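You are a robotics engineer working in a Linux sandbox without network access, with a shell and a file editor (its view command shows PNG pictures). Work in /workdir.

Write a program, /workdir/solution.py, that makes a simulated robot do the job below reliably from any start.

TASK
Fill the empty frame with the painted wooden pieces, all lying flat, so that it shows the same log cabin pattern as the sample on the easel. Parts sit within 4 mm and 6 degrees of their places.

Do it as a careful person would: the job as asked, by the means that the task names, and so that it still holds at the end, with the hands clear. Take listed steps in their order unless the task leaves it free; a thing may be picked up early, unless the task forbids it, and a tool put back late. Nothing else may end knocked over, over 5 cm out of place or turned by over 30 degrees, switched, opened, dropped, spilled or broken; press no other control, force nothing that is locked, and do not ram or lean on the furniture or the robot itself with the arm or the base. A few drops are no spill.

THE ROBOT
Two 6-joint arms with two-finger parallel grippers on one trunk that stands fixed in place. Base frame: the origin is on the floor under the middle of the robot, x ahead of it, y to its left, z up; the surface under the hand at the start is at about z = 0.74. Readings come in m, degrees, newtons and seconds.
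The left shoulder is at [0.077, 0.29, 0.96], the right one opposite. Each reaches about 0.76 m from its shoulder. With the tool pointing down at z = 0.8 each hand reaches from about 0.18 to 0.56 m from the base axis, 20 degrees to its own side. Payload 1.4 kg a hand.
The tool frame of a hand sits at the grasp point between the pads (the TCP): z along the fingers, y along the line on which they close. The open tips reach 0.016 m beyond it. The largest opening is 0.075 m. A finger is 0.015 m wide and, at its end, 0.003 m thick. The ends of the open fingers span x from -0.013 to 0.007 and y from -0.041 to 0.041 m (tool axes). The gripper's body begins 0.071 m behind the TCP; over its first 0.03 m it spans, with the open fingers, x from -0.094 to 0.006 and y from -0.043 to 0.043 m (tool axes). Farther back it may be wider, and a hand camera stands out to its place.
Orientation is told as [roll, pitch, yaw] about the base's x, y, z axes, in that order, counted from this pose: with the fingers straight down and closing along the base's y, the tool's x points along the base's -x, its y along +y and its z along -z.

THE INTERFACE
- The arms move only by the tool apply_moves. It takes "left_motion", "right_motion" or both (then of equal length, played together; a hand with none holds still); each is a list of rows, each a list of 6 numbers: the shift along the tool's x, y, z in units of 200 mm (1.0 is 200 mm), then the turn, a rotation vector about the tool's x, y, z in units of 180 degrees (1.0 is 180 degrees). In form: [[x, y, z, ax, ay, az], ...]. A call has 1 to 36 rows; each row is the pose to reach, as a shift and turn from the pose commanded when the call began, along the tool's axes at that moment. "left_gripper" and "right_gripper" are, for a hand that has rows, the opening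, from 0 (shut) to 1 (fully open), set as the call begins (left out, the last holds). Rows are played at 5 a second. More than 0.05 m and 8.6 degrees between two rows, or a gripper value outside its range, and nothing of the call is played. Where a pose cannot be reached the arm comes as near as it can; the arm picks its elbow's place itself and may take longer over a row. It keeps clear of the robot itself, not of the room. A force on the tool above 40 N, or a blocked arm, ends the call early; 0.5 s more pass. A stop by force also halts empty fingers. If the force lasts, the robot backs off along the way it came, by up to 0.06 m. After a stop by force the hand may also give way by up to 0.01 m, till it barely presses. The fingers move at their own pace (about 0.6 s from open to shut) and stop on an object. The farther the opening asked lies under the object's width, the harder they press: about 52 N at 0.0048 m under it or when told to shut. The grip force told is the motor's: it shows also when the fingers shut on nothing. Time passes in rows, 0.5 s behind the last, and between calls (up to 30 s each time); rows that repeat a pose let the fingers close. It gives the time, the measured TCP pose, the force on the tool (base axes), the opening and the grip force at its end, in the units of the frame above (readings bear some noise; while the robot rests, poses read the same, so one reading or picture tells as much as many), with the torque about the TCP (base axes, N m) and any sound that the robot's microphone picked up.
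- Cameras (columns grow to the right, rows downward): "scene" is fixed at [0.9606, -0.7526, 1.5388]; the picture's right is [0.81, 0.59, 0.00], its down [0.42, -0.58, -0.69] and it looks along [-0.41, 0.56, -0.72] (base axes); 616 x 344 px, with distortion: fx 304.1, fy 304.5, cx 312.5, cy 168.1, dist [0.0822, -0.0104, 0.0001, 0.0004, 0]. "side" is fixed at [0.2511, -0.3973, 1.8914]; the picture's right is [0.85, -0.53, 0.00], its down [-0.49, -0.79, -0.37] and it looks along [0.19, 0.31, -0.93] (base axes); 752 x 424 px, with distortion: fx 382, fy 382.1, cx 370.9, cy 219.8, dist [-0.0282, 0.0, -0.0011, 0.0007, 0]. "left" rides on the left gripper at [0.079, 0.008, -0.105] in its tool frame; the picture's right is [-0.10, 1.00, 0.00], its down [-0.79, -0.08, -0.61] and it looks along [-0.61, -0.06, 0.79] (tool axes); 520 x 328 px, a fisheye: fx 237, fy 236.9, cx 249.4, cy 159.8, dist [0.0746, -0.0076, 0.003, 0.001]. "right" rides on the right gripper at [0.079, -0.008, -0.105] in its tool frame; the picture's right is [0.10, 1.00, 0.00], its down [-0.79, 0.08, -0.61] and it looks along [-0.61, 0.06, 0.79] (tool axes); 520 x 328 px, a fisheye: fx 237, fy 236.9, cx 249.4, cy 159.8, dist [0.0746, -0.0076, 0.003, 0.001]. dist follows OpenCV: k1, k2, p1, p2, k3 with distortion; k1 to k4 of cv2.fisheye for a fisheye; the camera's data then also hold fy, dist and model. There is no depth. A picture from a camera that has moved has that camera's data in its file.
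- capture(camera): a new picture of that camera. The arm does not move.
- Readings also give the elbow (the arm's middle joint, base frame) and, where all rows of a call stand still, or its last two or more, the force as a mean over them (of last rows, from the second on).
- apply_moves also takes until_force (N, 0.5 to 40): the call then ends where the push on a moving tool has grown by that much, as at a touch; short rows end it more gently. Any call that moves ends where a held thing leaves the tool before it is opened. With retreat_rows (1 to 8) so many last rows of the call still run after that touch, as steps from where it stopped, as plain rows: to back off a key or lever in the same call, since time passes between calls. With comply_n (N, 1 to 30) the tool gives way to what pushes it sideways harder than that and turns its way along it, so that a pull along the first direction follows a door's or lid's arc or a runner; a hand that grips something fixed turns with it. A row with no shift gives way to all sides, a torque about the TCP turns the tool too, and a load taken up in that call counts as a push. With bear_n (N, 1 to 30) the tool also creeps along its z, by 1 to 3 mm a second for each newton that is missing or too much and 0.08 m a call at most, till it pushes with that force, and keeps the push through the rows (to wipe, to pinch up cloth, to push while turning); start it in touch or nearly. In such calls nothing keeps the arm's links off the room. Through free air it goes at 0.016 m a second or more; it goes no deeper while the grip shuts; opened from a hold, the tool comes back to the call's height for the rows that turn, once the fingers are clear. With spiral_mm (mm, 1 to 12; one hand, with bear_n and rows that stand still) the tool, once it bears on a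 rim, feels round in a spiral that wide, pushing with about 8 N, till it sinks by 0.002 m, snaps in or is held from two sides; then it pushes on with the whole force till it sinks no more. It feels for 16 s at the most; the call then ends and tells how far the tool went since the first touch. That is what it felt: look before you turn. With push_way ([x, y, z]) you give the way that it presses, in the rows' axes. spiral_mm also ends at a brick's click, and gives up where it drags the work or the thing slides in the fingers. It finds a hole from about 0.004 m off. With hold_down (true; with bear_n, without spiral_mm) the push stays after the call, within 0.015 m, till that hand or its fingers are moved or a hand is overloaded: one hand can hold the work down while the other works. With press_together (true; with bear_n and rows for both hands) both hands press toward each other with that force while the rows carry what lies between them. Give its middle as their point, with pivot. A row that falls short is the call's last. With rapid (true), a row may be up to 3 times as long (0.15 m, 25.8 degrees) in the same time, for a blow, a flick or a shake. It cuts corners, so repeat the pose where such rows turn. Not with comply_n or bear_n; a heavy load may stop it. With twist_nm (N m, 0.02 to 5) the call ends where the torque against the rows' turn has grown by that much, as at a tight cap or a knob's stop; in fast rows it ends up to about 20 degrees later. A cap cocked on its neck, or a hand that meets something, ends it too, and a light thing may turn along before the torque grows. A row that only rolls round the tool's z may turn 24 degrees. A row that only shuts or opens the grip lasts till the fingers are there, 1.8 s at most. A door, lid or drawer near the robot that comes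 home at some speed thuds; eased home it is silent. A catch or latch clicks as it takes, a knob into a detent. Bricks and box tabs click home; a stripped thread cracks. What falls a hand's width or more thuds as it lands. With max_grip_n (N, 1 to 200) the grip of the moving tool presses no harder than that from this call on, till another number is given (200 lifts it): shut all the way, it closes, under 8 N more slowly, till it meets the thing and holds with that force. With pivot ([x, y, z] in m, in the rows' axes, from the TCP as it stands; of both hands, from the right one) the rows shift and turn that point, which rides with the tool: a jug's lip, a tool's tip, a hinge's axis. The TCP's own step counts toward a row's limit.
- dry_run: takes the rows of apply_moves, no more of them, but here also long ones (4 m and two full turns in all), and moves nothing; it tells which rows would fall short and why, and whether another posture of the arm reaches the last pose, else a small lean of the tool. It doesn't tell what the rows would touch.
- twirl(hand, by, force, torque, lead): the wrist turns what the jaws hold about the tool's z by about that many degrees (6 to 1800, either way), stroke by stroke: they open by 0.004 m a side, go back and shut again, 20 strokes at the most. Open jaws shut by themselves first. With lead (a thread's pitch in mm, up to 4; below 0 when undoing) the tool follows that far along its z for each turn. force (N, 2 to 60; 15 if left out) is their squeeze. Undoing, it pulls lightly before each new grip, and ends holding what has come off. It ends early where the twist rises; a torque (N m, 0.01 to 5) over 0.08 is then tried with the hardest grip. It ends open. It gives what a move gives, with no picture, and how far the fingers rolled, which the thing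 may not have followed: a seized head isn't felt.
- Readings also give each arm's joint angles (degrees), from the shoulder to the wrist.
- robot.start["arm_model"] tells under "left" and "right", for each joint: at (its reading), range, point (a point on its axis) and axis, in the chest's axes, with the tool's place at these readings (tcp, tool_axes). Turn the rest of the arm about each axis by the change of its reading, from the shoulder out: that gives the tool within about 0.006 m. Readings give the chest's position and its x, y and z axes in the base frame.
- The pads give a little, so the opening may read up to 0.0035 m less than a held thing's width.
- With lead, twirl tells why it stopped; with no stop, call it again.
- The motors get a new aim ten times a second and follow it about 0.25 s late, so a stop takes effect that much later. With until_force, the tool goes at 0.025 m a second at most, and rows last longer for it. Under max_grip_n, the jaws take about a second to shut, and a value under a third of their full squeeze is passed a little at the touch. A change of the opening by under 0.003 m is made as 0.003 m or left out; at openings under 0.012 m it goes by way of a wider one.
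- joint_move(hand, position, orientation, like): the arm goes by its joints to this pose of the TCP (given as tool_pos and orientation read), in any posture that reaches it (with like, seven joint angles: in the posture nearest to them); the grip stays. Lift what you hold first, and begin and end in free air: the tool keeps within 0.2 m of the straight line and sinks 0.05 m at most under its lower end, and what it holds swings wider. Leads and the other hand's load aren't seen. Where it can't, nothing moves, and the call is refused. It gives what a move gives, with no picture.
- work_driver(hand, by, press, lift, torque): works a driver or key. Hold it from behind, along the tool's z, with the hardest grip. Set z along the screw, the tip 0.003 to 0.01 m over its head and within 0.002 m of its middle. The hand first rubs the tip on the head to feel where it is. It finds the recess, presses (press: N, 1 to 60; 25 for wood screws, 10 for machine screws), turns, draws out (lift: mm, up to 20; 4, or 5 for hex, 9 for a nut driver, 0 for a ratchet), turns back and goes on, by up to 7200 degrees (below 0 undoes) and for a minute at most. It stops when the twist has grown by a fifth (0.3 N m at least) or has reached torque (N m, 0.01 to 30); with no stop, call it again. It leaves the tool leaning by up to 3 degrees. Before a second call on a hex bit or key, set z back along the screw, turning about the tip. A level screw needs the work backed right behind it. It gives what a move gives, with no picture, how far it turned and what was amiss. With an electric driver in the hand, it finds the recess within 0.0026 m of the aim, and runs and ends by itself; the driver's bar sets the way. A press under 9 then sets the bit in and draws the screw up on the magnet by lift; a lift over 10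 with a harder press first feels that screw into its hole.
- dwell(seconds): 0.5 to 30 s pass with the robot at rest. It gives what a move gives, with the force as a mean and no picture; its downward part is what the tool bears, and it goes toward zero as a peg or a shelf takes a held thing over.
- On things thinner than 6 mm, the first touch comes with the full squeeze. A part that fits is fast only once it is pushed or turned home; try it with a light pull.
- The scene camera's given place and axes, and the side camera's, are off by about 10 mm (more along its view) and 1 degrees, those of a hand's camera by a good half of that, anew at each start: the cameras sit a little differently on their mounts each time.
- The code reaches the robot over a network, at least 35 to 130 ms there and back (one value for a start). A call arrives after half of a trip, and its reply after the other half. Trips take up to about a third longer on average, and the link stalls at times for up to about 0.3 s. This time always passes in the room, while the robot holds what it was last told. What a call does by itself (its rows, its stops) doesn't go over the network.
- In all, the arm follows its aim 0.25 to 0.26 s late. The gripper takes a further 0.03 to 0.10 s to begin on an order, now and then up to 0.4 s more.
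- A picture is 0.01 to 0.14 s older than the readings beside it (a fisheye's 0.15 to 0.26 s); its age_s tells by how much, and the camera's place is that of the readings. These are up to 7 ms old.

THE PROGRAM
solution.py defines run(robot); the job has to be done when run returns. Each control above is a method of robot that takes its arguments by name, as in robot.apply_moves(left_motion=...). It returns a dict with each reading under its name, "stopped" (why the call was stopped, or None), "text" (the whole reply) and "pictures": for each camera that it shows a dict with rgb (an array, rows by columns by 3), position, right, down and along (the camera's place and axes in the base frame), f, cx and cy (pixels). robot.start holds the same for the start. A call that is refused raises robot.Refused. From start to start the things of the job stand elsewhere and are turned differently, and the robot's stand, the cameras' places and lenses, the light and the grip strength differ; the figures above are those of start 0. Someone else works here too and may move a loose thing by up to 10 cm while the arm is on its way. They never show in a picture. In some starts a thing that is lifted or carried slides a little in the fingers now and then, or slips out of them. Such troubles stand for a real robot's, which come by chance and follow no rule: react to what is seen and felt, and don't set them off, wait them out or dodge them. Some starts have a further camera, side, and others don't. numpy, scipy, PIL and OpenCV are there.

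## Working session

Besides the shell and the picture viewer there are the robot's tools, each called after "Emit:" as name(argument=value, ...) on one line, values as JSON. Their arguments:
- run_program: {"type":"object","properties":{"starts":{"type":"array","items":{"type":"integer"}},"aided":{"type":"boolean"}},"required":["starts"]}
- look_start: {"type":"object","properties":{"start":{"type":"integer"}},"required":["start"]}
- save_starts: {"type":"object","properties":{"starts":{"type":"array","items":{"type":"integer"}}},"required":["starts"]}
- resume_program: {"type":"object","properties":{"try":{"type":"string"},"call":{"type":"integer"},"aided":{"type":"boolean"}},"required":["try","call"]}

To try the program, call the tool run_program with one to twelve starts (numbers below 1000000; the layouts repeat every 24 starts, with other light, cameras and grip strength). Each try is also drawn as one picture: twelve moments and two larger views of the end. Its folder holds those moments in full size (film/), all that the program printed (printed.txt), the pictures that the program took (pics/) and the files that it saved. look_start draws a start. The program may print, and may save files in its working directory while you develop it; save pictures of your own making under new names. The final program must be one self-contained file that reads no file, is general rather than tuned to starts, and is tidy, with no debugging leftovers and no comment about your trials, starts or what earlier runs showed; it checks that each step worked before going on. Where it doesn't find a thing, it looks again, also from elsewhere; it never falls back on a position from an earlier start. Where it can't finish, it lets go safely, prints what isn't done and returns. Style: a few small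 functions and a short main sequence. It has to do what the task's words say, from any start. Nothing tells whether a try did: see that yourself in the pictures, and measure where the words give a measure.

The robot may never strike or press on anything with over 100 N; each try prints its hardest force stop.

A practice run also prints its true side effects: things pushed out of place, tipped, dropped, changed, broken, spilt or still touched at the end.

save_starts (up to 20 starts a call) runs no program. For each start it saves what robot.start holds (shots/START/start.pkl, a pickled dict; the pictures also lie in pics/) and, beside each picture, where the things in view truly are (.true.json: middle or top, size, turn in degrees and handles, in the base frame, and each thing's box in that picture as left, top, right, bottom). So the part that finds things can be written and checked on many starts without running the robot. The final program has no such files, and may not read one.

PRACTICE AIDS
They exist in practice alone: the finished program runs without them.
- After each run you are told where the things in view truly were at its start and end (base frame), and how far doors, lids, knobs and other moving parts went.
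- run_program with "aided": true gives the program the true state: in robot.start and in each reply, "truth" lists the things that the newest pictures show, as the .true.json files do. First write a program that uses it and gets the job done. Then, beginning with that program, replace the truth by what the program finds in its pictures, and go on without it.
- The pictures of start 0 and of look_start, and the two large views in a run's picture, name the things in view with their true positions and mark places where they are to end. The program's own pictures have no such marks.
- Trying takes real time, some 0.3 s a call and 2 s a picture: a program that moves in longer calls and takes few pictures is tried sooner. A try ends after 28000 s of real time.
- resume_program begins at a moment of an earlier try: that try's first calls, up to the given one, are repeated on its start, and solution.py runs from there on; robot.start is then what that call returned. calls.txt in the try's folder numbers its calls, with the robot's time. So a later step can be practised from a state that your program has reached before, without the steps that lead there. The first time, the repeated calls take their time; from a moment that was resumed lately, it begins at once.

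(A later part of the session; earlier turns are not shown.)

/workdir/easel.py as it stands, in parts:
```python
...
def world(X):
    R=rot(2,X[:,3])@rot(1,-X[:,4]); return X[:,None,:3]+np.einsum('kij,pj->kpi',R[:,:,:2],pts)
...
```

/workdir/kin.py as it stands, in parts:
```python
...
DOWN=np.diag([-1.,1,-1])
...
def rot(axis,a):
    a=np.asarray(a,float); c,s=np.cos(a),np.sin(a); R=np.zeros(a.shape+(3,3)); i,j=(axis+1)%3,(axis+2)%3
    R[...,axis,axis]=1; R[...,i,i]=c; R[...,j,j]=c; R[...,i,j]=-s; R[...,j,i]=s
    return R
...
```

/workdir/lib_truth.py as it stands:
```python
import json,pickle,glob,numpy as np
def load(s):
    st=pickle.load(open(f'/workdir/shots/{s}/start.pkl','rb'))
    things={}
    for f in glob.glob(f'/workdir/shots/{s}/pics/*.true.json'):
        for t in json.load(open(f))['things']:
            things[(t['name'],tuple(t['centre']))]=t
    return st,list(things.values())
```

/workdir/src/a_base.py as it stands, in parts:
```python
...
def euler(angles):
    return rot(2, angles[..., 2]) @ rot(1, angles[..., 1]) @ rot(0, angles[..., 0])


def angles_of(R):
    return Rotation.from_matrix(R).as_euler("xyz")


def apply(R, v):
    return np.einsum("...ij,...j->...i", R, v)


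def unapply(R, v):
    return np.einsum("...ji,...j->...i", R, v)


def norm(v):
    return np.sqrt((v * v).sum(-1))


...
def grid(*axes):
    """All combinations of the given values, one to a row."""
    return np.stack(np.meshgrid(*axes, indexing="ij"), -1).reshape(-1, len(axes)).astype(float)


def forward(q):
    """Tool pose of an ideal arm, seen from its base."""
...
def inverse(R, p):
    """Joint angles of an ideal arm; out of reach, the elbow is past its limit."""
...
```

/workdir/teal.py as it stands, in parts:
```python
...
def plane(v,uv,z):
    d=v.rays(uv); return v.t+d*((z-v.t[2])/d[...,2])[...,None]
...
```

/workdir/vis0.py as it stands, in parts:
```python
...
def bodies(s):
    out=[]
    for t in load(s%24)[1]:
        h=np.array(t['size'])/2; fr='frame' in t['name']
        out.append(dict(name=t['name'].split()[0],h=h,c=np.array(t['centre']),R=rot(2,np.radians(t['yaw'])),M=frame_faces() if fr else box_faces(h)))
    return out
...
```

```bash
cd /workdir; cat > src/b_things.py <<'E'
# ---------------------------------------------------------------- the things

TABLE = 0.74
STRIP = 18 * MM
FRAME_OUT, FRAME_IN, FRAME_HEIGHT, FRAME_FLOOR = 103 * MM, 91 * MM, 14 * MM, 4 * MM
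COLOURS = ["red", "white", "green", "yellow", "blue", "pink", "purple", "cream", "teal"]
DARK, OTHER, HIDDEN = 9, 10, 11
SIGNS = grid(*[[-1, 1]] * 3)


def face_edges(half, offset=0.0):
    """Samples along the edges of a box: point, along, outward, face normal, (share, room, 0)."""
    rows = []
    for face, side, along in [(0, 1, 2), (0, 2, 1), (1, 0, 2), (1, 2, 0), (2, 0, 1), (2, 1, 0)]:
        count = max(3, round(half[along] / (4.5 * MM)))
        for up, out in grid([-1, 1], [-1, 1]):
            normal, outward, tangent = up * np.eye(3)[face], out * np.eye(3)[side], np.eye(3)[along]
            for step in (2 * np.arange(count) + 1) / count - 1:
                point = offset + (normal + outward + step * tangent) * half
                rows.append([point, tangent, outward, normal, [count**-0.5, min(half[side], 6 * MM), 0]])
    return np.array(rows)


class Body:
    """A rigid thing whose pose is tracked in the room, in the frame or in a hand."""

    def __init__(self, colour, size, slot=None):
        self.colour, self.half, self.slot = colour, np.array(size) / 2, slot
        self.parent, self.known, self.seen = None, False, False
        self.boxes = [(np.zeros(3), self.half)]
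        self.edges = face_edges(self.half)

    def __str__(self):
        return f"{COLOURS[self.colour]} piece of {2 * self.half[0] / MM:.0f} mm"


def make_frame():
    frame = Body(DARK, [2 * FRAME_OUT, 2 * FRAME_OUT, FRAME_HEIGHT])
    middle, thick = (FRAME_OUT + FRAME_IN) / 2, (FRAME_OUT - FRAME_IN) / 2
    frame.boxes = [(side * middle * axis, frame.half - (FRAME_OUT - thick) * axis)
                   for axis in (X, Y) for side in (-1, 1)]
    inner = face_edges(np.array([FRAME_IN, FRAME_IN, FRAME_HEIGHT / 2]))
    inner = inner[inner[:, 3, 2] > 0]
    inner[:, 2] *= -1
    frame.edges = np.concatenate([frame.edges, inner])
    return frame


def make_pieces():
    """The log cabin: strips wind clockwise round the square; x is the sample's top, y its left."""
    pieces = [Body(0, [2 * STRIP, 2 * STRIP, STRIP], (np.zeros(2), 0))]
    low, high = np.full(2, -STRIP), np.full(2, STRIP)
    for n in range(16):
        across, side = [(0, 1), (1, -1), (0, -1), (1, 1)][n % 4]
        centre, rim = (low + high) / 2, high if side > 0 else low
        centre[across] = rim[across] + side * STRIP / 2
        pieces.append(Body(1 + n // 2, [(high - low)[1 - across], STRIP, STRIP], (centre, 1 - across)))
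        rim[across] += side * STRIP
    return pieces


def slot_half(piece):
    return piece.half[[piece.slot[1], 1 - piece.slot[1]]]


# Sections of a finger from its tip up: z, x of its back, y of its inner and outer face.
FINGER = np.array([[16, -7, 0, 3], [-11, -31, 0, 7], [-52, -68, 2, 22], [-66, -75, 3, 24]]) * MM
FINGER_FRONT = 7 * MM
PALM = np.array([-43, 0, -100]) * MM, np.array([52, 50, 36]) * MM
CAMERA_BOX = np.array([84, 0, -112]) * MM, np.array([24, 30, 22]) * MM


def finger_sections(opening):
    """Corners of both fingers in tool axes, by finger, section and corner."""
    return np.array([[[[x, side * (opening / 2 + y), z] for x in (back, FINGER_FRONT) for y in (inner, outer)]
                      for z, back, inner, outer in FINGER] for side in (-1, 1)])


def wireframe(corners, steps):
    """Points on all lines between the given corners."""
    share = np.linspace(0, 1, steps)[:, None, None]
    first, second = np.triu_indices(len(corners), 1)
    return (corners[first] * share + corners[second] * (1 - share)).reshape(-1, 3)


E
cat > src/c_view.py <<'E'
# ---------------------------------------------------------------- pictures

HUES = {"red": (-12, 10), "green": (84, 156), "teal": (164, 204), "blue": (208, 242),
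        "purple": (248, 290), "pink": (305, 346), "yellow": (40, 66), "cream": (36, 70)}


class View:
    """One fisheye picture from a hand, with the arm's readings at that moment."""

    def __init__(self, picture, arm):
        self.arm, self.q, self.opening = arm, arm.q.copy(), arm.opening
        self.rgb = np.ascontiguousarray(picture["rgb"], np.uint8)
        self.size = np.array(self.rgb.shape[1::-1])
        self.focal = np.array([picture["f"], picture["fy"]])
        self.centre = np.array([picture["cx"], picture["cy"]])
        self.lens = np.r_[picture["dist"][::-1], 1]
        self.labels = None

    def pixels(self, points):
        """Where points given in camera axes appear."""
        off_axis = norm(points[..., :2]) + 1e-12
        angle = np.minimum(np.arctan2(off_axis, points[..., 2]), 1.5)
        scale = angle * np.polyval(self.lens, angle**2) / off_axis
        return points[..., :2] * scale[..., None] * self.focal + self.centre

    def project(self, points):
        R, p = self.arm.camera(self.q)
        return self.pixels((points - p) @ R)

    def on_plane(self, pixels, height, error=None):
        """Where the rays through these pixels meet a level plane."""
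        flat = (pixels - self.centre) / self.focal
        angle = radius = norm(flat) + 1e-12
        for _ in range(5):
            angle = radius / np.polyval(self.lens, angle**2)
        R, p = self.arm.camera(self.q, error)
        rays = np.c_[flat * (np.sin(angle) / radius)[:, None], np.cos(angle)] @ np.swapaxes(R, -1, -2)
        return p[..., None, :] + rays * (height - p[..., None, 2:]) / np.minimum(rays[..., 2:], -1e-3)

    def label(self, margin=3):
        """Sort the pixels by paint; those covered by the hand count as hidden."""
        smooth = cv2.GaussianBlur(self.rgb.astype(np.float32), (0, 0), 0.7)
        hue, saturation, value = cv2.split(cv2.cvtColor(smooth * self.arm.balance, cv2.COLOR_RGB2HSV))
        tone = {name: (hue - low) % 360 < high - low for name, (low, high) in HUES.items()}
        tone["white"] = (saturation < 0.1) & (value > 0.8)
        tone["cream"] &= (saturation > 0.1) & (saturation < 0.38) & (value > 0.7)
        tone["pink"] &= (saturation > 0.2) & (saturation < 0.62) & (value > 0.5)
        for name, least in (("red", 0.65), ("yellow", 0.48), ("green", 0.3), ("teal", 0.38), ("blue", 0.45), ("purple", 0.35)):
            tone[name] &= (saturation > least) & (value > 0.12)
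        self.labels = np.select([tone[name] for name in COLOURS] + [value < 0.6], list(range(10)), OTHER).astype(np.uint8)
        R, p = self.arm.mount()
        parts = [finger[i:i + 2].reshape(-1, 3) for finger in finger_sections(self.opening) for i in range(3)]
        for corners in parts + [PALM[0] + SIGNS * PALM[1]]:
            hull = cv2.convexHull(self.pixels((wireframe(corners, 7) - p) @ R).round().astype(np.int32))
            cv2.fillConvexPoly(self.labels, hull, HIDDEN)
            cv2.polylines(self.labels, [hull], True, HIDDEN, 2 * margin)
        rows, columns = np.indices(self.labels.shape)
        self.labels[np.hypot(columns - self.centre[0], rows - self.centre[1]) > 1.16 * self.focal[0]] = HIDDEN
        self.labels[:2] = self.labels[-2:] = self.labels[:, :2] = self.labels[:, -2:] = HIDDEN

    def at(self, pixels, image=None):
        index = np.clip(pixels + 0.5, 0, self.size - 1).astype(int)
        return (self.labels if image is None else image)[index[..., 1], index[..., 0]]

    def blobs(self):
        """Colour and pixels of every patch of strong paint that is wholly in sight."""
        near_hidden = cv2.dilate(np.uint8(self.labels == HIDDEN), np.ones((3, 3))) > 0
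        for colour in (0, 2, 3, 4, 5, 6, 8):
            count, patches, stats, _ = cv2.connectedComponentsWithStats(np.uint8(self.labels == colour))
            for n in range(1, count):
                if stats[n, 4] > 80 and not near_hidden[patches == n].any():
                    yield colour, np.argwhere(patches == n)[:, ::-1]

    def find_edges(self, pixels, inner, normal, reach):
        """Search across each expected edge for the step that leaves the face's colour."""
        image, taps = self.rgb.astype(np.float32), np.array([[-1], [0], [1]])
        tangent = (normal[:, ::-1] * [1, -1])[:, None, None]

        def sample(centres):
            spots = (centres[:, :, None] + taps * tangent).reshape(len(pixels), -1, 2).astype(np.float32)
            return cv2.remap(image, spots, None, cv2.INTER_LINEAR).reshape(len(pixels), -1, 3, 3).mean(2)

        steps = np.arange(-reach - 2, reach + 2.1, 0.5)
        profile = sample(pixels[:, None] + steps[:, None] * normal[:, None])
        slope = norm(profile[:, 5:-3] - profile[:, 3:-5])
        jump = norm(profile[:, 7:-1] - profile[:, 1:-7])
        foreign = norm(profile[:, 1:-7] - sample(inner[:, None]))
        score = (slope * np.exp(-(foreign / (0.5 * jump + 5)) ** 2))[:, 1:-1]
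        score *= (slope[:, 1:-1] >= slope[:, 2:]) & (slope[:, 1:-1] >= slope[:, :-2])
        best, rows = score.argmax(1), np.arange(len(pixels))
        before, peak, after = (slope[rows, best + k] for k in range(3))
        shift = steps[best + 5] + 0.25 * np.clip((before - after) / (before - 2 * peak + after - 1e-6), -1, 1)
        return pixels + shift[:, None] * normal, score[rows, best]


def fingertip_pixels(views):
    """The open fingers are the part of the picture that never shows the table's colour."""
    warmth = [cv2.GaussianBlur(view.rgb[..., 0].astype(np.float32) - view.rgb[..., 2], (0, 0), 0.7) for view in views]
    warmth = np.percentile(warmth, 80, axis=0)
    grey = np.uint8(warmth < 0.5 * np.median(warmth[:100]))
    patches = cv2.connectedComponents(grey)[1]
    hand = np.argwhere(patches == patches[-15, patches.shape[1] // 2])[:, ::-1]
    R, p = views[0].arm.mount()
    tips = []
    for expected in views[0].pixels((fingertips(views[0].opening) - p) @ R):
        finger = hand[abs(hand[:, 0] - expected[0]) < 55]
        top = finger[:, 1].min()
        tips.append([finger[finger[:, 1] <= top + 2, 0].mean(), top])
    return np.array(tips)


def fingertips(opening):
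    return np.array([[FINGER_FRONT, side * (opening / 2 + 1.2 * MM), FINGER[0, 0]] for side in (-1, 1)])


E
cat > src/d_arm.py <<'E'
# ---------------------------------------------------------------- the arms

# What may be wrong with an arm's readings: lasting and passing joint offsets,
# shift and turn of its base, shift and turn of its camera.
ARM_DOUBT = np.r_[[3 * DEG] * 6, [0.1 * DEG] * 6, [8 * MM] * 3, [1 * DEG] * 3, [5 * MM] * 3, [0.7 * DEG] * 3]


class Arm:
    """Moves one arm to true poses, allowing for its reading errors and joint friction."""

    def __init__(self, robot, side, error):
        self.robot, self.side, self.error = robot, side, error
        self.mirror = 1 if side == "right" else -1
        self.base = np.array([0.06, -0.3 * self.mirror, 0.96])
        self.friction = np.array([0.3, 0.9, 0.52, 0.26, 0.46, 0.48]) * DEG
        self.sag = np.array([0.0, 0.1, 0.05, 0.0, 0.0, 0.0]) * DEG
        self.balance = np.ones(3, np.float32)
        self.read(robot.start)
        self.aim, self.q_seen = None, self.q
        picture, (R, p) = robot.start["pictures"][side], forward(self.q)
        axes = Rotation.from_matrix(np.array([picture[key] for key in ("right", "down", "along")]).T)
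        self.given_mount = R.T @ axes.as_matrix(), R.T @ (picture["position"] - self.base - p)

    def read(self, reply):
        R = euler(np.array(reply[self.side + "_orientation"]) * DEG) @ DOWN
        self.q = inverse(R, reply[self.side + "_tool_pos"] - self.base)
        self.opening = reply[self.side + "_gripper_width"]

    def tool(self, q=None, error=None):
        """True pose of the tool at these joint readings."""
        q, error = self.q if q is None else q, self.error if error is None else error
        R, p = forward(q + error[..., :6] + error[..., 6:12])
        base_turn = euler(error[..., 15:18])
        return base_turn @ R, self.base + error[..., 12:15] + apply(base_turn, p)

    def mount(self, error=None):
        error = self.error if error is None else error
        return euler(error[..., 21:24]) @ self.given_mount[0], self.given_mount[1] + error[..., 18:21]

    def camera(self, q, error=None):
        (R, p), (turn, shift) = self.tool(q, error), self.mount(error)
        return R @ turn, p + apply(R, shift)

    def joints(self, R, p):
        """Joint readings at which the tool truly has this pose."""
        base_turn = euler(self.error[15:18])
        q = inverse(base_turn.T @ R, (p - self.base - self.error[12:15]) @ base_turn)
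        return q - self.error[:6] - self.error[6:12]

    def station(self, bearing, radius, height, tilt, lean, turn):
        """Joint angles for a pose given from the arm's base, mirrored for the left arm."""
        bearing, lean, turn = np.array([bearing, lean, turn]) * self.mirror * DEG
        R = rot(2, bearing) @ rot(1, -tilt * DEG) @ rot(0, lean) @ rot(2, turn) @ DOWN
        return inverse(R, rot(2, bearing) @ [radius, 0, height - self.base[2]])

    def jump(self, q):
        """Go by the joints through free air; this also fixes the commanded pose."""
        R, p = forward(q)
        self.read(self.robot.joint_move(hand=self.side, position=(p + self.base).tolist(),
                                        orientation=(angles_of(R @ DOWN) / DEG).tolist()))
        self.aim = q


E
cat > src/e_world.py <<'E'
# ---------------------------------------------------------------- tracking

LYING = np.array([4 * MM, 4 * MM, 0.1 * MM, 0.1 * DEG, 0.1 * DEG, 4 * DEG])
LOOSE = np.array([4 * MM, 4 * MM, 5 * MM, 10 * DEG, 5 * DEG, 4 * DEG])


def best_of(score, mean, spread, rng, count=120, rounds=4):
    """Maximise a score by drawing ever closer round the best guesses."""
    for _ in range(rounds):
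        guesses = mean + spread * rng.normal(size=(count, len(mean)))
        guesses[0] = mean
        scores = score(guesses)
        best = guesses[np.argsort(-scores, kind="stable")[:8]]
        mean, spread = best[0], 0.3 * spread + 0.7 * best.std(0)
    return mean, scores.max()


class World:
    """Kalman filter over the arms' errors and the poses of the frame and the pieces."""

    def __init__(self, robot):
        self.robot, self.rng = robot, np.random.default_rng(0)
        self.frame, self.pieces = make_frame(), make_pieces()
        self.bodies = [self.frame] + self.pieces
        self.state = np.zeros(48 + 6 * len(self.bodies))
        self.cov = np.diag(np.r_[ARM_DOUBT, ARM_DOUBT, np.tile(LYING, len(self.bodies))] ** 2)
        self.arms = [Arm(robot, side, self.state[n:n + 24]) for side, n in (("right", 0), ("left", 24))]
        for n, arm in enumerate(self.arms):
            arm.index = 24 * n + np.arange(24)
        for n, body in enumerate(self.bodies):
            body.number, body.index = n, 48 + 6 * n + np.arange(6)
        self.edges = np.concatenate([body.edges for body in self.bodies])
        self.owner = np.concatenate([[body.number] * len(body.edges) for body in self.bodies])

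    def origin(self, parent, state=None):
        """The axes that a body's pose is told in."""
        state = self.state if state is None else state
        if parent is None:
            return np.eye(3), np.zeros(3)
        if parent is self.frame:
            return self.pose(parent, state)
        R, p = parent.tool(error=state[..., parent.index])
        return R @ DOWN, p

    def pose(self, body, state=None):
        state = self.state if state is None else state
        R, p = self.origin(body.parent, state)
        return R @ euler(state[..., body.index[3:]]), p + apply(R, state[..., body.index[:3]])

    def put(self, body, R, p, doubt, parent=None):
        """Start tracking a body afresh from this pose."""
        turn, shift = self.origin(parent)
        body.parent, body.known = parent, True
        self.state[body.index] = np.r_[(p - shift) @ turn, angles_of(turn.T @ R)]
        self.cov[body.index] = self.cov[:, body.index] = 0
        self.stir(body, doubt)

    def stir(self, body, doubt):
        self.cov[body.index, body.index] += doubt**2

    def seated(self):
        return [piece for piece in self.pieces if piece.parent is self.frame]

    def boxes(self, without=()):
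        """Axes, centres and half sizes of the boxes that the known bodies consist of."""
        found = [(R, p + R @ centre, half) for body in self.bodies if body.known and body not in without
                 for R, p in [self.pose(body)] for centre, half in body.boxes]
        return [np.array(column) for column in zip(*found)]

    def covered(self, points, eye, without=()):
        """Which points lie behind some body, seen from the eye."""
        R, centre, half = self.boxes(without)
        start = unapply(R, eye - centre)
        way = np.einsum("bji,mj->mbi", R, points - eye) + 1e-12
        near, far = (-np.sign(way) * half - start) / way, (np.sign(way) * half - start) / way
        return (near.max(-1) < np.minimum(far.min(-1), 1 - 1 * MM / norm(way))).any(1)

    def match(self, view, body, poses, labels):
        """How well each pose explains the paint in the picture, and how much of the body it shows."""
        eye_R, eye = view.arm.camera(view.q)
        turn, shift = self.origin(body.parent)
        R, p = turn @ euler(poses[:, 3:]), shift + poses[:, :3] @ turn.T
        local_eye = unapply(R, eye - p)
        top = body.edges[body.edges[:, 3] @ R[0, 2] > 0.7]
        point, _, outward, normal, extra = top.transpose(1, 0, 2)
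        side_shown = local_eye @ outward.T > (point * outward).sum(1)
        outside = point + 3 * MM * outward - 2 * body.half * normal * side_shown[..., None]
        inside, colour = point - 3 * MM * outward, np.full(len(top), body.colour)
        share = extra[:, 0] / extra[:, 0].sum()
        counts = share * ((point * outward).sum(1) > 0)
        if body is self.frame:
            for piece in self.seated():
                marks = np.linspace(-0.8, 0.8, 6)[:, None] * X * piece.half + Z * piece.half
                inside = np.r_[inside, self.state[piece.index[:3]] + marks @ euler(self.state[piece.index[3:]]).T]
                colour, share = np.r_[colour, [piece.colour] * 6], np.r_[share, [0.02] * 6]
        within, beyond = (view.at(view.pixels((points - local_eye[:, None]) @ (R.transpose(0, 2, 1) @ eye_R)), labels)
                          for points in (inside, outside))
        shown = (within != HIDDEN) @ share
        return 2 * (within == colour) @ share - shown - (beyond == body.colour) @ counts, shown

    def labels_for(self, view, body):
        """The picture's labels, with other pieces of the same paint and anything in the hand hidden."""
        labels = view.labels.copy()
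        for other in self.pieces:
            if other is not body and other.known and (other.colour == body.colour or other.parent is view.arm):
                R, p = self.pose(other)
                corners = (SIGNS[1::2] if other.parent is self.frame else SIGNS) * (other.half + 1 * MM)
                hull = cv2.convexHull(view.project(p + wireframe(corners, 7) @ R.T).round().astype(np.int32))
                cv2.fillConvexPoly(labels, hull, HIDDEN if other.parent is view.arm else OTHER)
        return labels

    def track(self, view, body):
        """Follow a body by its paint; tells whether it is where it was thought to be."""
        labels, mean = self.labels_for(view, body), self.state[body.index]
        spread = np.sqrt(self.cov[body.index, body.index]) * [1, 1, 0, 0, 1, 1] + LYING * [1, 1, 0, 0, 0, 1]
        score, shown = self.match(view, body, mean[None], labels)
        if shown[0] < 0.25:
            return None
        if score[0] > 0.85 * shown[0]:
            return mean
        pose, best = best_of(lambda poses: self.match(view, body, poses, labels)[0]
                             - 0.02 * norm((poses - mean) / (spread + 1e-9)), mean, spread, self.rng)
        score, shown = self.match(view, body, pose[None], labels)
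        return pose if score[0] > 0.5 * max(shown[0], 0.3) else None

    def edge_pixels(self, view, states, rows, points):
        eye_R, eye = view.arm.camera(view.q, states[:, view.arm.index])
        pixels = np.zeros((len(states), len(rows), 2))
        for number in np.unique(self.owner[rows]):
            R, p = self.pose(self.bodies[number], states)
            mine = self.owner[rows] == number
            pixels[:, mine] = view.pixels((points[mine] @ R.transpose(0, 2, 1) + (p - eye)[:, None]) @ eye_R)
        return pixels

    def edges_in_sight(self, view, bodies):
        """Edge samples of these bodies that the camera sees."""
        rows, eye = [], view.arm.camera(view.q)[1]
        for body in bodies:
            R, p = self.pose(body)
            point, _, outward, normal, extra = body.edges.transpose(1, 0, 2)
            rim, inner = p + point @ R.T, p + (point - outward * extra[:, 1:2]) @ R.T
            good = (((eye - rim) * (normal @ R.T)).sum(1) > 0) & (view.at(view.project(rim)) != HIDDEN)
            good &= view.at(view.project(inner)) != HIDDEN
            good[good] = ~self.covered(inner[good], eye) & ~self.covered(rim[good], eye)
            rows.append(np.flatnonzero(self.owner == body.number)[good])
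        return np.concatenate(rows)

    def correct(self, prior, jacobian, residual, weight):
        """One Gauss-Newton step of the filter; gives the covariance that results."""
        weighted = jacobian.T * weight
        cov = np.linalg.solve(np.eye(len(prior)) + self.cov @ weighted @ jacobian, self.cov)
        self.state[:] = prior + cov @ weighted @ (residual + jacobian @ (self.state - prior))
        return (cov + cov.T) / 2

    def align(self, view, bodies, prior, reaches=(5, 4, 3, 2, 2)):
        """Fit the state to the edges in the picture; notes in each body how well it fits."""
        rows = self.edges_in_sight(view, bodies)
        if len(rows) < 8:
            return self.cov
        point, tangent, outward, _, extra = self.edges[rows].transpose(1, 0, 2)
        moves = np.zeros((37, len(prior)))
        moves[1 + np.arange(30), np.r_[view.arm.index, self.frame.index]] = 1e-6
        moves[31:, self.pieces[0].index[0]:] = 1e-6 * np.tile(np.eye(6), len(self.pieces))
        own_columns = 48 + 6 * self.owner[rows, None] + np.arange(6)
        for reach in reaches:
            pixels = self.edge_pixels(view, self.state + moves, rows, point)
            inner, ahead = (self.edge_pixels(view, self.state[None], rows, points)[0]
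                            for points in (point - outward * extra[:, 1:2], point + 1e-4 * tangent))
            normal = (ahead - pixels[0])[:, ::-1] * [1, -1]
            normal /= norm(normal)[:, None]
            room = ((pixels[0] - inner) * normal).sum(1)
            normal *= np.where(room < 0, -1, 1)[:, None]
            found, strength = view.find_edges(pixels[0], inner, normal, reach)
            slopes = ((pixels[1:] - pixels[0]) * normal).sum(2).T / 1e-6
            jacobian = np.zeros((len(rows), len(prior)))
            jacobian[np.arange(len(rows))[:, None], own_columns] = slopes[:, 30:]
            jacobian[:, np.r_[view.arm.index, self.frame.index]] = slopes[:, :30]
            offset, start = ((found - pixels[0]) * normal).sum(1), self.state.copy()
            usable = (abs(room) > 1.8) & (strength > 4)
            for _ in range(3):
                residual = offset - jacobian @ (self.state - start)
                weight = 3 * usable * extra[:, 0] * np.minimum(strength / 20, 1) / (1 + (residual / (0.3 * reach)) ** 2)
                cov = self.correct(prior, jacobian, residual, weight)
        for body in bodies:
            mine = (self.owner[rows] == body.number) & (abs(room) > 1.8)
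            body.fit = (usable & (abs(residual) < 1))[mine].sum() / (mine.sum() + 3)
        return cov

    def absorb(self, view):
        """Bring the filter up to date with one picture."""
        arm = view.arm
        passing, keep = arm.index[6:12], np.exp(-abs(view.q - arm.q_seen) / (15 * DEG))
        self.state[passing] *= keep
        self.cov[passing] *= keep[:, None]
        self.cov[:, passing] *= keep
        self.cov[passing, passing] += (1 - keep**2) * ARM_DOUBT[6:12] ** 2
        arm.q_seen, prior = view.q, self.state.copy()
        view.label()
        for body in self.bodies:
            pose = self.track(view, body) if body.known else None
            body.seen, body.fit = pose is not None, 0.0
            if body.seen:
                jump = pose - prior[body.index]
                self.state[body.index] = pose
                if norm(jump[:3]) + abs(jump[5]) * body.half[0] > 6 * MM:
                    self.stir(body, LYING + abs(jump))
        seen = [body for body in self.bodies if body.seen]
        if seen:
            self.cov = self.align(view, seen, prior)


E
cat > src/f_survey.py <<'E'
# ---------------------------------------------------------------- the first survey

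# Bearing, radius, height, tilt, lean and turn of the tool.
STATIONS = [(-55, 0.25, 0.96, -10, 0, 0), (-35, 0.4, 0.92, 0, 15, -40), (15, 0.35, 1.0, 10, 0, -100),
            (25, 0.4, 0.96, 10, 0, -75), (0, 0.35, 0.96, 20, -20, -20), (-10, 0.25, 0.94, -10, 0, 0),
            (45, 0.33, 0.93, 0, 0, 0), (20, 0.35, 0.96, 20, 20, 20), (-5, 0.3, 1.0, 10, -15, 40),
            (-5, 0.4, 1.0, 30, 0, 75), (-35, 0.35, 1.0, 10, 0, 100)]
PARKED = (-60, 0.28, 0.98, 0, 0, 0)
TABLE_TINT = np.array([1.0, 0.69, 0.38])
CELL = 3 * MM
CELLS = grid(np.arange(-0.1, 1.0, CELL), np.arange(-1.0, 0.9, CELL))
MAP_SHAPE = len(np.arange(-0.1, 1.0, CELL)), -1


def balance_colours(arm, views):
    """Scale the camera's channels so that the table gets its usual tint."""
    pixels = np.concatenate([view.rgb[:200:4, 100:420:4].reshape(-1, 3) for view in views]).astype(float)
    wood = pixels[pixels[:, 0] - pixels[:, 2] > np.median(pixels[:, 0] - pixels[:, 2])]
    arm.balance = np.float32(TABLE_TINT / np.median(wood, axis=0))


def calibrate_fingers(world, arm, views):
    found, prior = fingertip_pixels(views), world.state.copy()
    for _ in range(3):
        R, p = arm.mount(arm.error + np.r_[np.zeros((1, 24)), 1e-6 * np.eye(24)])
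        pixels = views[0].pixels((fingertips(views[0].opening) - p[:, None]) @ R).reshape(25, 4)
        jacobian = np.zeros((4, len(prior)))
        jacobian[:, arm.index] = (pixels[1:] - pixels[0]).T / 1e-6
        cov = world.correct(prior, jacobian, found.ravel() - pixels[0], np.ones(4))
    world.cov = cov


def calibrate_roughly(world, arm, views):
    """Adjust the arm until patches of the same paint coincide between its pictures."""
    blobs = [list(view.blobs()) for view in views]
    centres = [np.array([pixels.mean(0) for _, pixels in found]).reshape(-1, 2) for found in blobs]
    source, colour = np.array([(n, colour) for n, found in enumerate(blobs) for colour, _ in found]).T
    first, second = np.nonzero((colour[:, None] == colour) & (source[:, None] < source))
    prior = world.state.copy()
    for scale in np.geomspace(0.06, 0.005, 16):
        errors = arm.error + np.r_[np.zeros((1, 24)), 1e-6 * np.eye(24)]
        spots = np.concatenate([view.on_plane(pixels, TABLE + 0.6 * STRIP, errors)
                                for view, pixels in zip(views, centres)], axis=1)[..., :2]
        near = norm(spots[0] - arm.base[:2]) < 0.85
        gaps = spots[:, first] - spots[:, second]
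        weight = near[first] * near[second] / (1 + (norm(gaps[0]) / scale) ** 2) ** 2 / scale**2
        jacobian = np.zeros((2 * len(first), len(prior)))
        jacobian[:, arm.index] = (gaps[1:] - gaps[0]).reshape(24, -1).T / 1e-6
        world.correct(prior, jacobian, -gaps[0].ravel(), np.repeat(weight, 2))


def paint_map(views, height):
    """For each cell of a level plane, the share of the pictures that show each label there."""
    votes = np.zeros((len(CELLS), HIDDEN + 1), np.float32)
    points = np.c_[CELLS, np.full(len(CELLS), height)]
    for view in views:
        way = view.arm.camera(view.q)[1] - points
        weight = (way[:, 2] / norm(way)) ** 2 / norm(way)
        cells = np.flatnonzero(weight > 0.2)
        votes[cells, view.at(view.project(points[cells]))] += weight[cells]
    return (votes[:, :HIDDEN] / (votes[:, :HIDDEN].sum(1, keepdims=True) + 0.2)).reshape(*MAP_SHAPE, HIDDEN)


def find_table(shares):
    """Distance of each cell from the table's edge."""
    bare = cv2.morphologyEx(np.uint8(shares[..., OTHER] > 0.6), cv2.MORPH_OPEN, np.ones((7, 7)))
    _, patches, stats, _ = cv2.connectedComponentsWithStats(bare)
    hull = cv2.convexHull(cv2.findNonZero(np.uint8(patches == 1 + stats[1:, 4].argmax())))
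    return CELL * cv2.distanceTransform(cv2.fillConvexPoly(0 * bare, hull, 1), cv2.DIST_L2, 3)


def find_sample(world, views):
    """Pose of the sample on its easel, from the rings of paint round its red square."""
    marks = [(piece.slot[0] + slot_half(piece) * step * np.eye(2)[piece.slot[1]], piece.colour)
             for piece in world.pieces for step in (-0.7, 0, 0.7)]
    points, colours = np.array([[*xy, 0] for xy, _ in marks]), np.array([colour for _, colour in marks])

    def score(poses):
        R = rot(2, poses[:, 3]) @ rot(1, -poses[:, 4])
        spots = poses[:, None, :3] + points @ R.transpose(0, 2, 1)
        return np.mean([view.at(view.project(spots)) == colours for view in views], axis=(0, 2))

    guesses = []
    for view in views:
        count, _, stats, centres = cv2.connectedComponentsWithStats(np.uint8(view.labels == 0))
        for spot in view.on_plane(centres[1:][stats[1:, 4] > 40], TABLE + 0.108):
            guesses += [[*spot, yaw, 59 * DEG] for yaw in np.arange(-80, 81, 20) * DEG]
    guesses = np.array(guesses)
    pose, fit = best_of(score, guesses[score(guesses).argmax()], np.array([0.01, 0.01, 0.01, 0.15, 0.05]), world.rng, 80, 7)
    return pose if fit > 0.05 else None


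def find_frame(world, shares, facing):
    """The frame is a dark square with table all round it."""
    dark, cells = shares[..., DARK] - shares[..., OTHER], np.arange(-45, 46) * CELL
    best = -np.inf
    for yaw in facing + np.arange(-45, 45, 3) * DEG:
        extent = abs(grid(cells, cells) @ rot(2, yaw)[:2, :2]).max(1).reshape(91, 91)
        inside, ring = extent < FRAME_OUT, abs(extent - FRAME_OUT - 0.01) < 0.01
        response = cv2.filter2D(dark, -1, np.float32(inside / inside.sum() - ring / ring.sum())) * (world.table > 0.05)
        if response.max() > best:
            best, pose = response.max(), (rot(2, yaw), np.r_[CELLS[response.argmax()], TABLE + FRAME_HEIGHT / 2])
    if best > 1:
        world.put(world.frame, *pose, LYING)


def find_pieces(world, shares):
    """Give each piece the patch of its paint that best fits its size."""
    for colour in range(len(COLOURS)):
        count, patches = cv2.connectedComponents(np.uint8((shares[..., colour] > 0.5) & (world.table > 0)))
        rectangles = [cv2.minAreaRect(np.float32(CELLS[patches.ravel() == n] / MM)) for n in range(1, count)]
        options = []
        for n, (centre, size, angle) in enumerate(rectangles):
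            yaw, size = (angle + 90 * (size[1] > size[0])) * DEG, np.sort(size)[::-1] * MM
            options += [(abs(size - 2 * piece.half[:2]).sum(), n, piece.number, np.array(centre) * MM, yaw)
                        for piece in world.pieces if piece.colour == colour]
        taken = set()
        for misfit, n, number, centre, yaw in sorted(options, key=lambda option: option[:3]):
            if misfit < 18 * MM and n not in taken and not world.bodies[number].known:
                world.put(world.bodies[number], rot(2, yaw), np.r_[centre, TABLE + STRIP / 2], LYING)
                taken.add(n)


def make_map(world, views):
    """Calibrate both arms on the survey's pictures and find the things on the table."""
    for arm in world.arms:
        own = [view for view in views if view.arm is arm]
        balance_colours(arm, own)
        calibrate_fingers(world, arm, own)
        for view in own:
            view.label()
        calibrate_roughly(world, arm, own)
    join_arms(world, views)
    shares = paint_map(views, TABLE + 0.8 * STRIP)
    world.table = find_table(shares)
    world.sample = find_sample(world, views)
    find_frame(world, shares, world.sample[3])
    find_pieces(world, shares)
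    cov = world.cov.copy()
    for _ in range(2):
        world.cov = cov.copy()
        for view in views:
            world.absorb(view)


E
cat > off.py <<'E'
import pickle,glob,sys,time as _t
import numpy as np
from lib_truth import load
def src(parts):
    return ''.join(open(f).read() for f in sorted(glob.glob('/workdir/src/[%s]_*.py'%parts)))
open('/workdir/m.py','w').write(src('a-y'))
from m import *
import m
np.set_printoptions(precision=2,suppress=True,linewidth=200)
RUNS={0:'012',2:'013',6:'013',9:'013',13:'013',15:'013',20:'013',23:'013'}
class Rb: pass
def survey_views(s):
    rb=Rb(); rb.start=load(s)[0]; w=World(rb); V=[]; G=[]
    for tag,h,r,pic in pickle.load(open(f'runs/{RUNS[s]}_start{s}/log.pkl','rb')):
        a=w.arms[h=='left']; a.read(r); (V if tag=='survey' else G).append(View(pic,a))
    return w,V,G
PAL=np.array([[0,0,255],[255,255,255],[0,170,0],[0,230,255],[255,60,0],[220,150,255],[160,0,120],[170,220,220],[160,160,0],[20,40,70],[90,130,170],[0,0,0]],np.uint8)
def overlay(w,v,sc=1.5):
    im=cv2.resize((255*(v.rgb[:,:,::-1]/255.)**0.7).astype(np.uint8),None,fx=sc,fy=sc,interpolation=cv2.INTER_CUBIC)
    for b in w.bodies:
        if b.known:
            rows=w.edges_in_sight(v,[b])
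            if len(rows):
              for u in w.edge_pixels(v,w.state[None],rows,w.edges[rows,0])[0]: cv2.circle(im,tuple(int(x) for x in (u+0.5)*sc),1,(0,255,0) if b.seen else (0,0,255),-1)
    return im
def tile(ims,n,f='v/a.png'):
    ims=list(ims)+[ims[0]*0]*(-len(ims)%n); cv2.imwrite(f,np.vstack([np.hstack(ims[i:i+n]) for i in range(0,len(ims),n)]))
E
cat > t1.py <<'E'
from off import *
ims=[]
for s in RUNS:
    w,V,G=survey_views(s); t=time.time()
    for arm in w.arms:
        own=[v for v in V if v.arm is arm]; balance_colours(arm,own); calibrate_fingers(w,arm,own)
        for v in own: v.label()
        calibrate_roughly(w,arm,own); e=arm.error
        print(s,arm.side,(TABLE_TINT/arm.balance).round(),e[:6]/DEG,e[12:15]/MM,e[15:18]/DEG,e[18:21]/MM,e[21:]/DEG)
    ims+=[V[6].rgb[:,:,::-1],PAL[V[6].labels]] if s in(0,6,15,20) else []
print(time.time()-t); tile(ims,4)
E
python t1.py
```

```text
0 right [171. 125.  79.] [ 0.02  0.73  0.06  3.37 -1.62  4.76] [0.   0.   0.75] [-0.63 -0.27  0.  ] [-1.23  8.28  2.28] [-0.28 -0.7  -0.19]
0 left [158. 111.  69.] [-0.02 -0.61 -1.17 -0.16  1.94  2.44] [-0.   -0.    0.13] [ 0.35 -0.34 -0.  ] [-0.1  -0.07 -0.4 ] [-0.17 -1.07  0.19]
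2 right [182. 135.  88.] [-0.   -0.26 -0.23  1.89 -0.07 -3.59] [-0.    0.   -2.23] [-0.14 -0.67 -0.  ] [-1.58 11.6   0.34] [-0.36 -0.39 -0.05]
2 left [150. 104.  66.] [ 0.01 -0.23 -1.67  2.94 -2.25 -2.95] [0.   0.   3.61] [0.32 0.52 0.  ] [ 4.45  0.99 -0.35] [ 0.21 -0.22 -0.18]
6 right [172. 127.  85.] [-0.01 -0.01 -1.24  0.91  0.87  2.74] [-0.   -0.    1.73] [-0.13  0.44 -0.  ] [4.98 0.27 8.29] [-0.14 -1.   -0.33]
6 left [145. 104.  65.] [ 0.01  0.12 -1.52  2.31  0.36  2.2 ] [ 0.    0.   -3.03] [ 0.79 -0.41  0.  ] [8.82 1.71 0.88] [-0.27 -1.04 -0.08]
9 right [227. 163.  98.] [ 0.01 -0.11  0.4   2.41  0.12 -1.39] [-0.   -0.   -2.39] [ 0.08 -0.22  0.  ] [ 4.64 -3.72  5.07] [ 0.67 -0.49 -0.12]
9 left [166. 118.  71.] [ 0.    0.05  0.65  2.2  -1.19 -0.04] [ 0.   -0.    1.29] [ 0.34 -0.25  0.  ] [-10.57  -4.6   10.44] [ 0.32 -0.72  0.18]
13 right [178. 136.  87.] [-0.    0.52 -1.69  0.57 -2.02  0.85] [0.   0.   2.34] [ 0.96  0.23 -0.  ] [ 3.98 -0.16 -1.24] [-0.35 -0.55  0.34]
13 left [146. 102.  64.] [ 0.01 -1.33 -1.15 -1.57  0.58 -0.66] [ 0.    0.   -1.35] [ 0.29 -0.17  0.  ] [ 4.52  4.16 -3.34] [0.1  0.16 0.16]
15 right [135.  94.  60.] [ 0.03 -0.98 -0.16  0.02 -1.9   0.22] [ 0.    0.   -3.76] [0.13 0.1  0.  ] [15.32  3.   -3.91] [ 0.37 -0.45  0.  ]
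15 left [82. 55. 44.] [ 0.01 -0.51 -0.97 -0.89  1.66  0.48] [ 0.   -0.   -0.49] [ 0.15 -0.11  0.  ] [ 0.11 -0.19  2.67] [ 0.23 -0.04  0.39]
20 right [220. 160. 104.] [-0.01 -0.78  0.87  1.5  -0.16  2.92] [-0.   -0.    2.57] [ 0.76 -0.01 -0.  ] [-1.22  4.68  3.2 ] [ 0.15 -0.34  0.06]
20 left [165. 119.  76.] [-0.    1.63 -1.49  4.58  1.68 -4.1 ] [-0.   -0.   -0.71] [ 0.07 -0.65 -0.  ] [0.05 3.98 8.34] [-0.22 -0.34  0.19]
23 right [152. 110.  72.] [-0.03 -0.6  -0.42  0.14  2.02  2.52] [ 0.    0.   -0.55] [ 0.62  0.05 -0.  ] [ 3.82  2.88 -0.11] [ 0.34 -0.41  0.18]
23 left [144. 109.  74.] [ 0.02  1.21 -0.15  3.38 -1.79  0.51] [ 0.   -0.    2.49] [-0.1  -0.27  0.  ] [ 4.71  4.61 -1.17] [-0.13 -0.72 -0.23]
0.634042501449585
```

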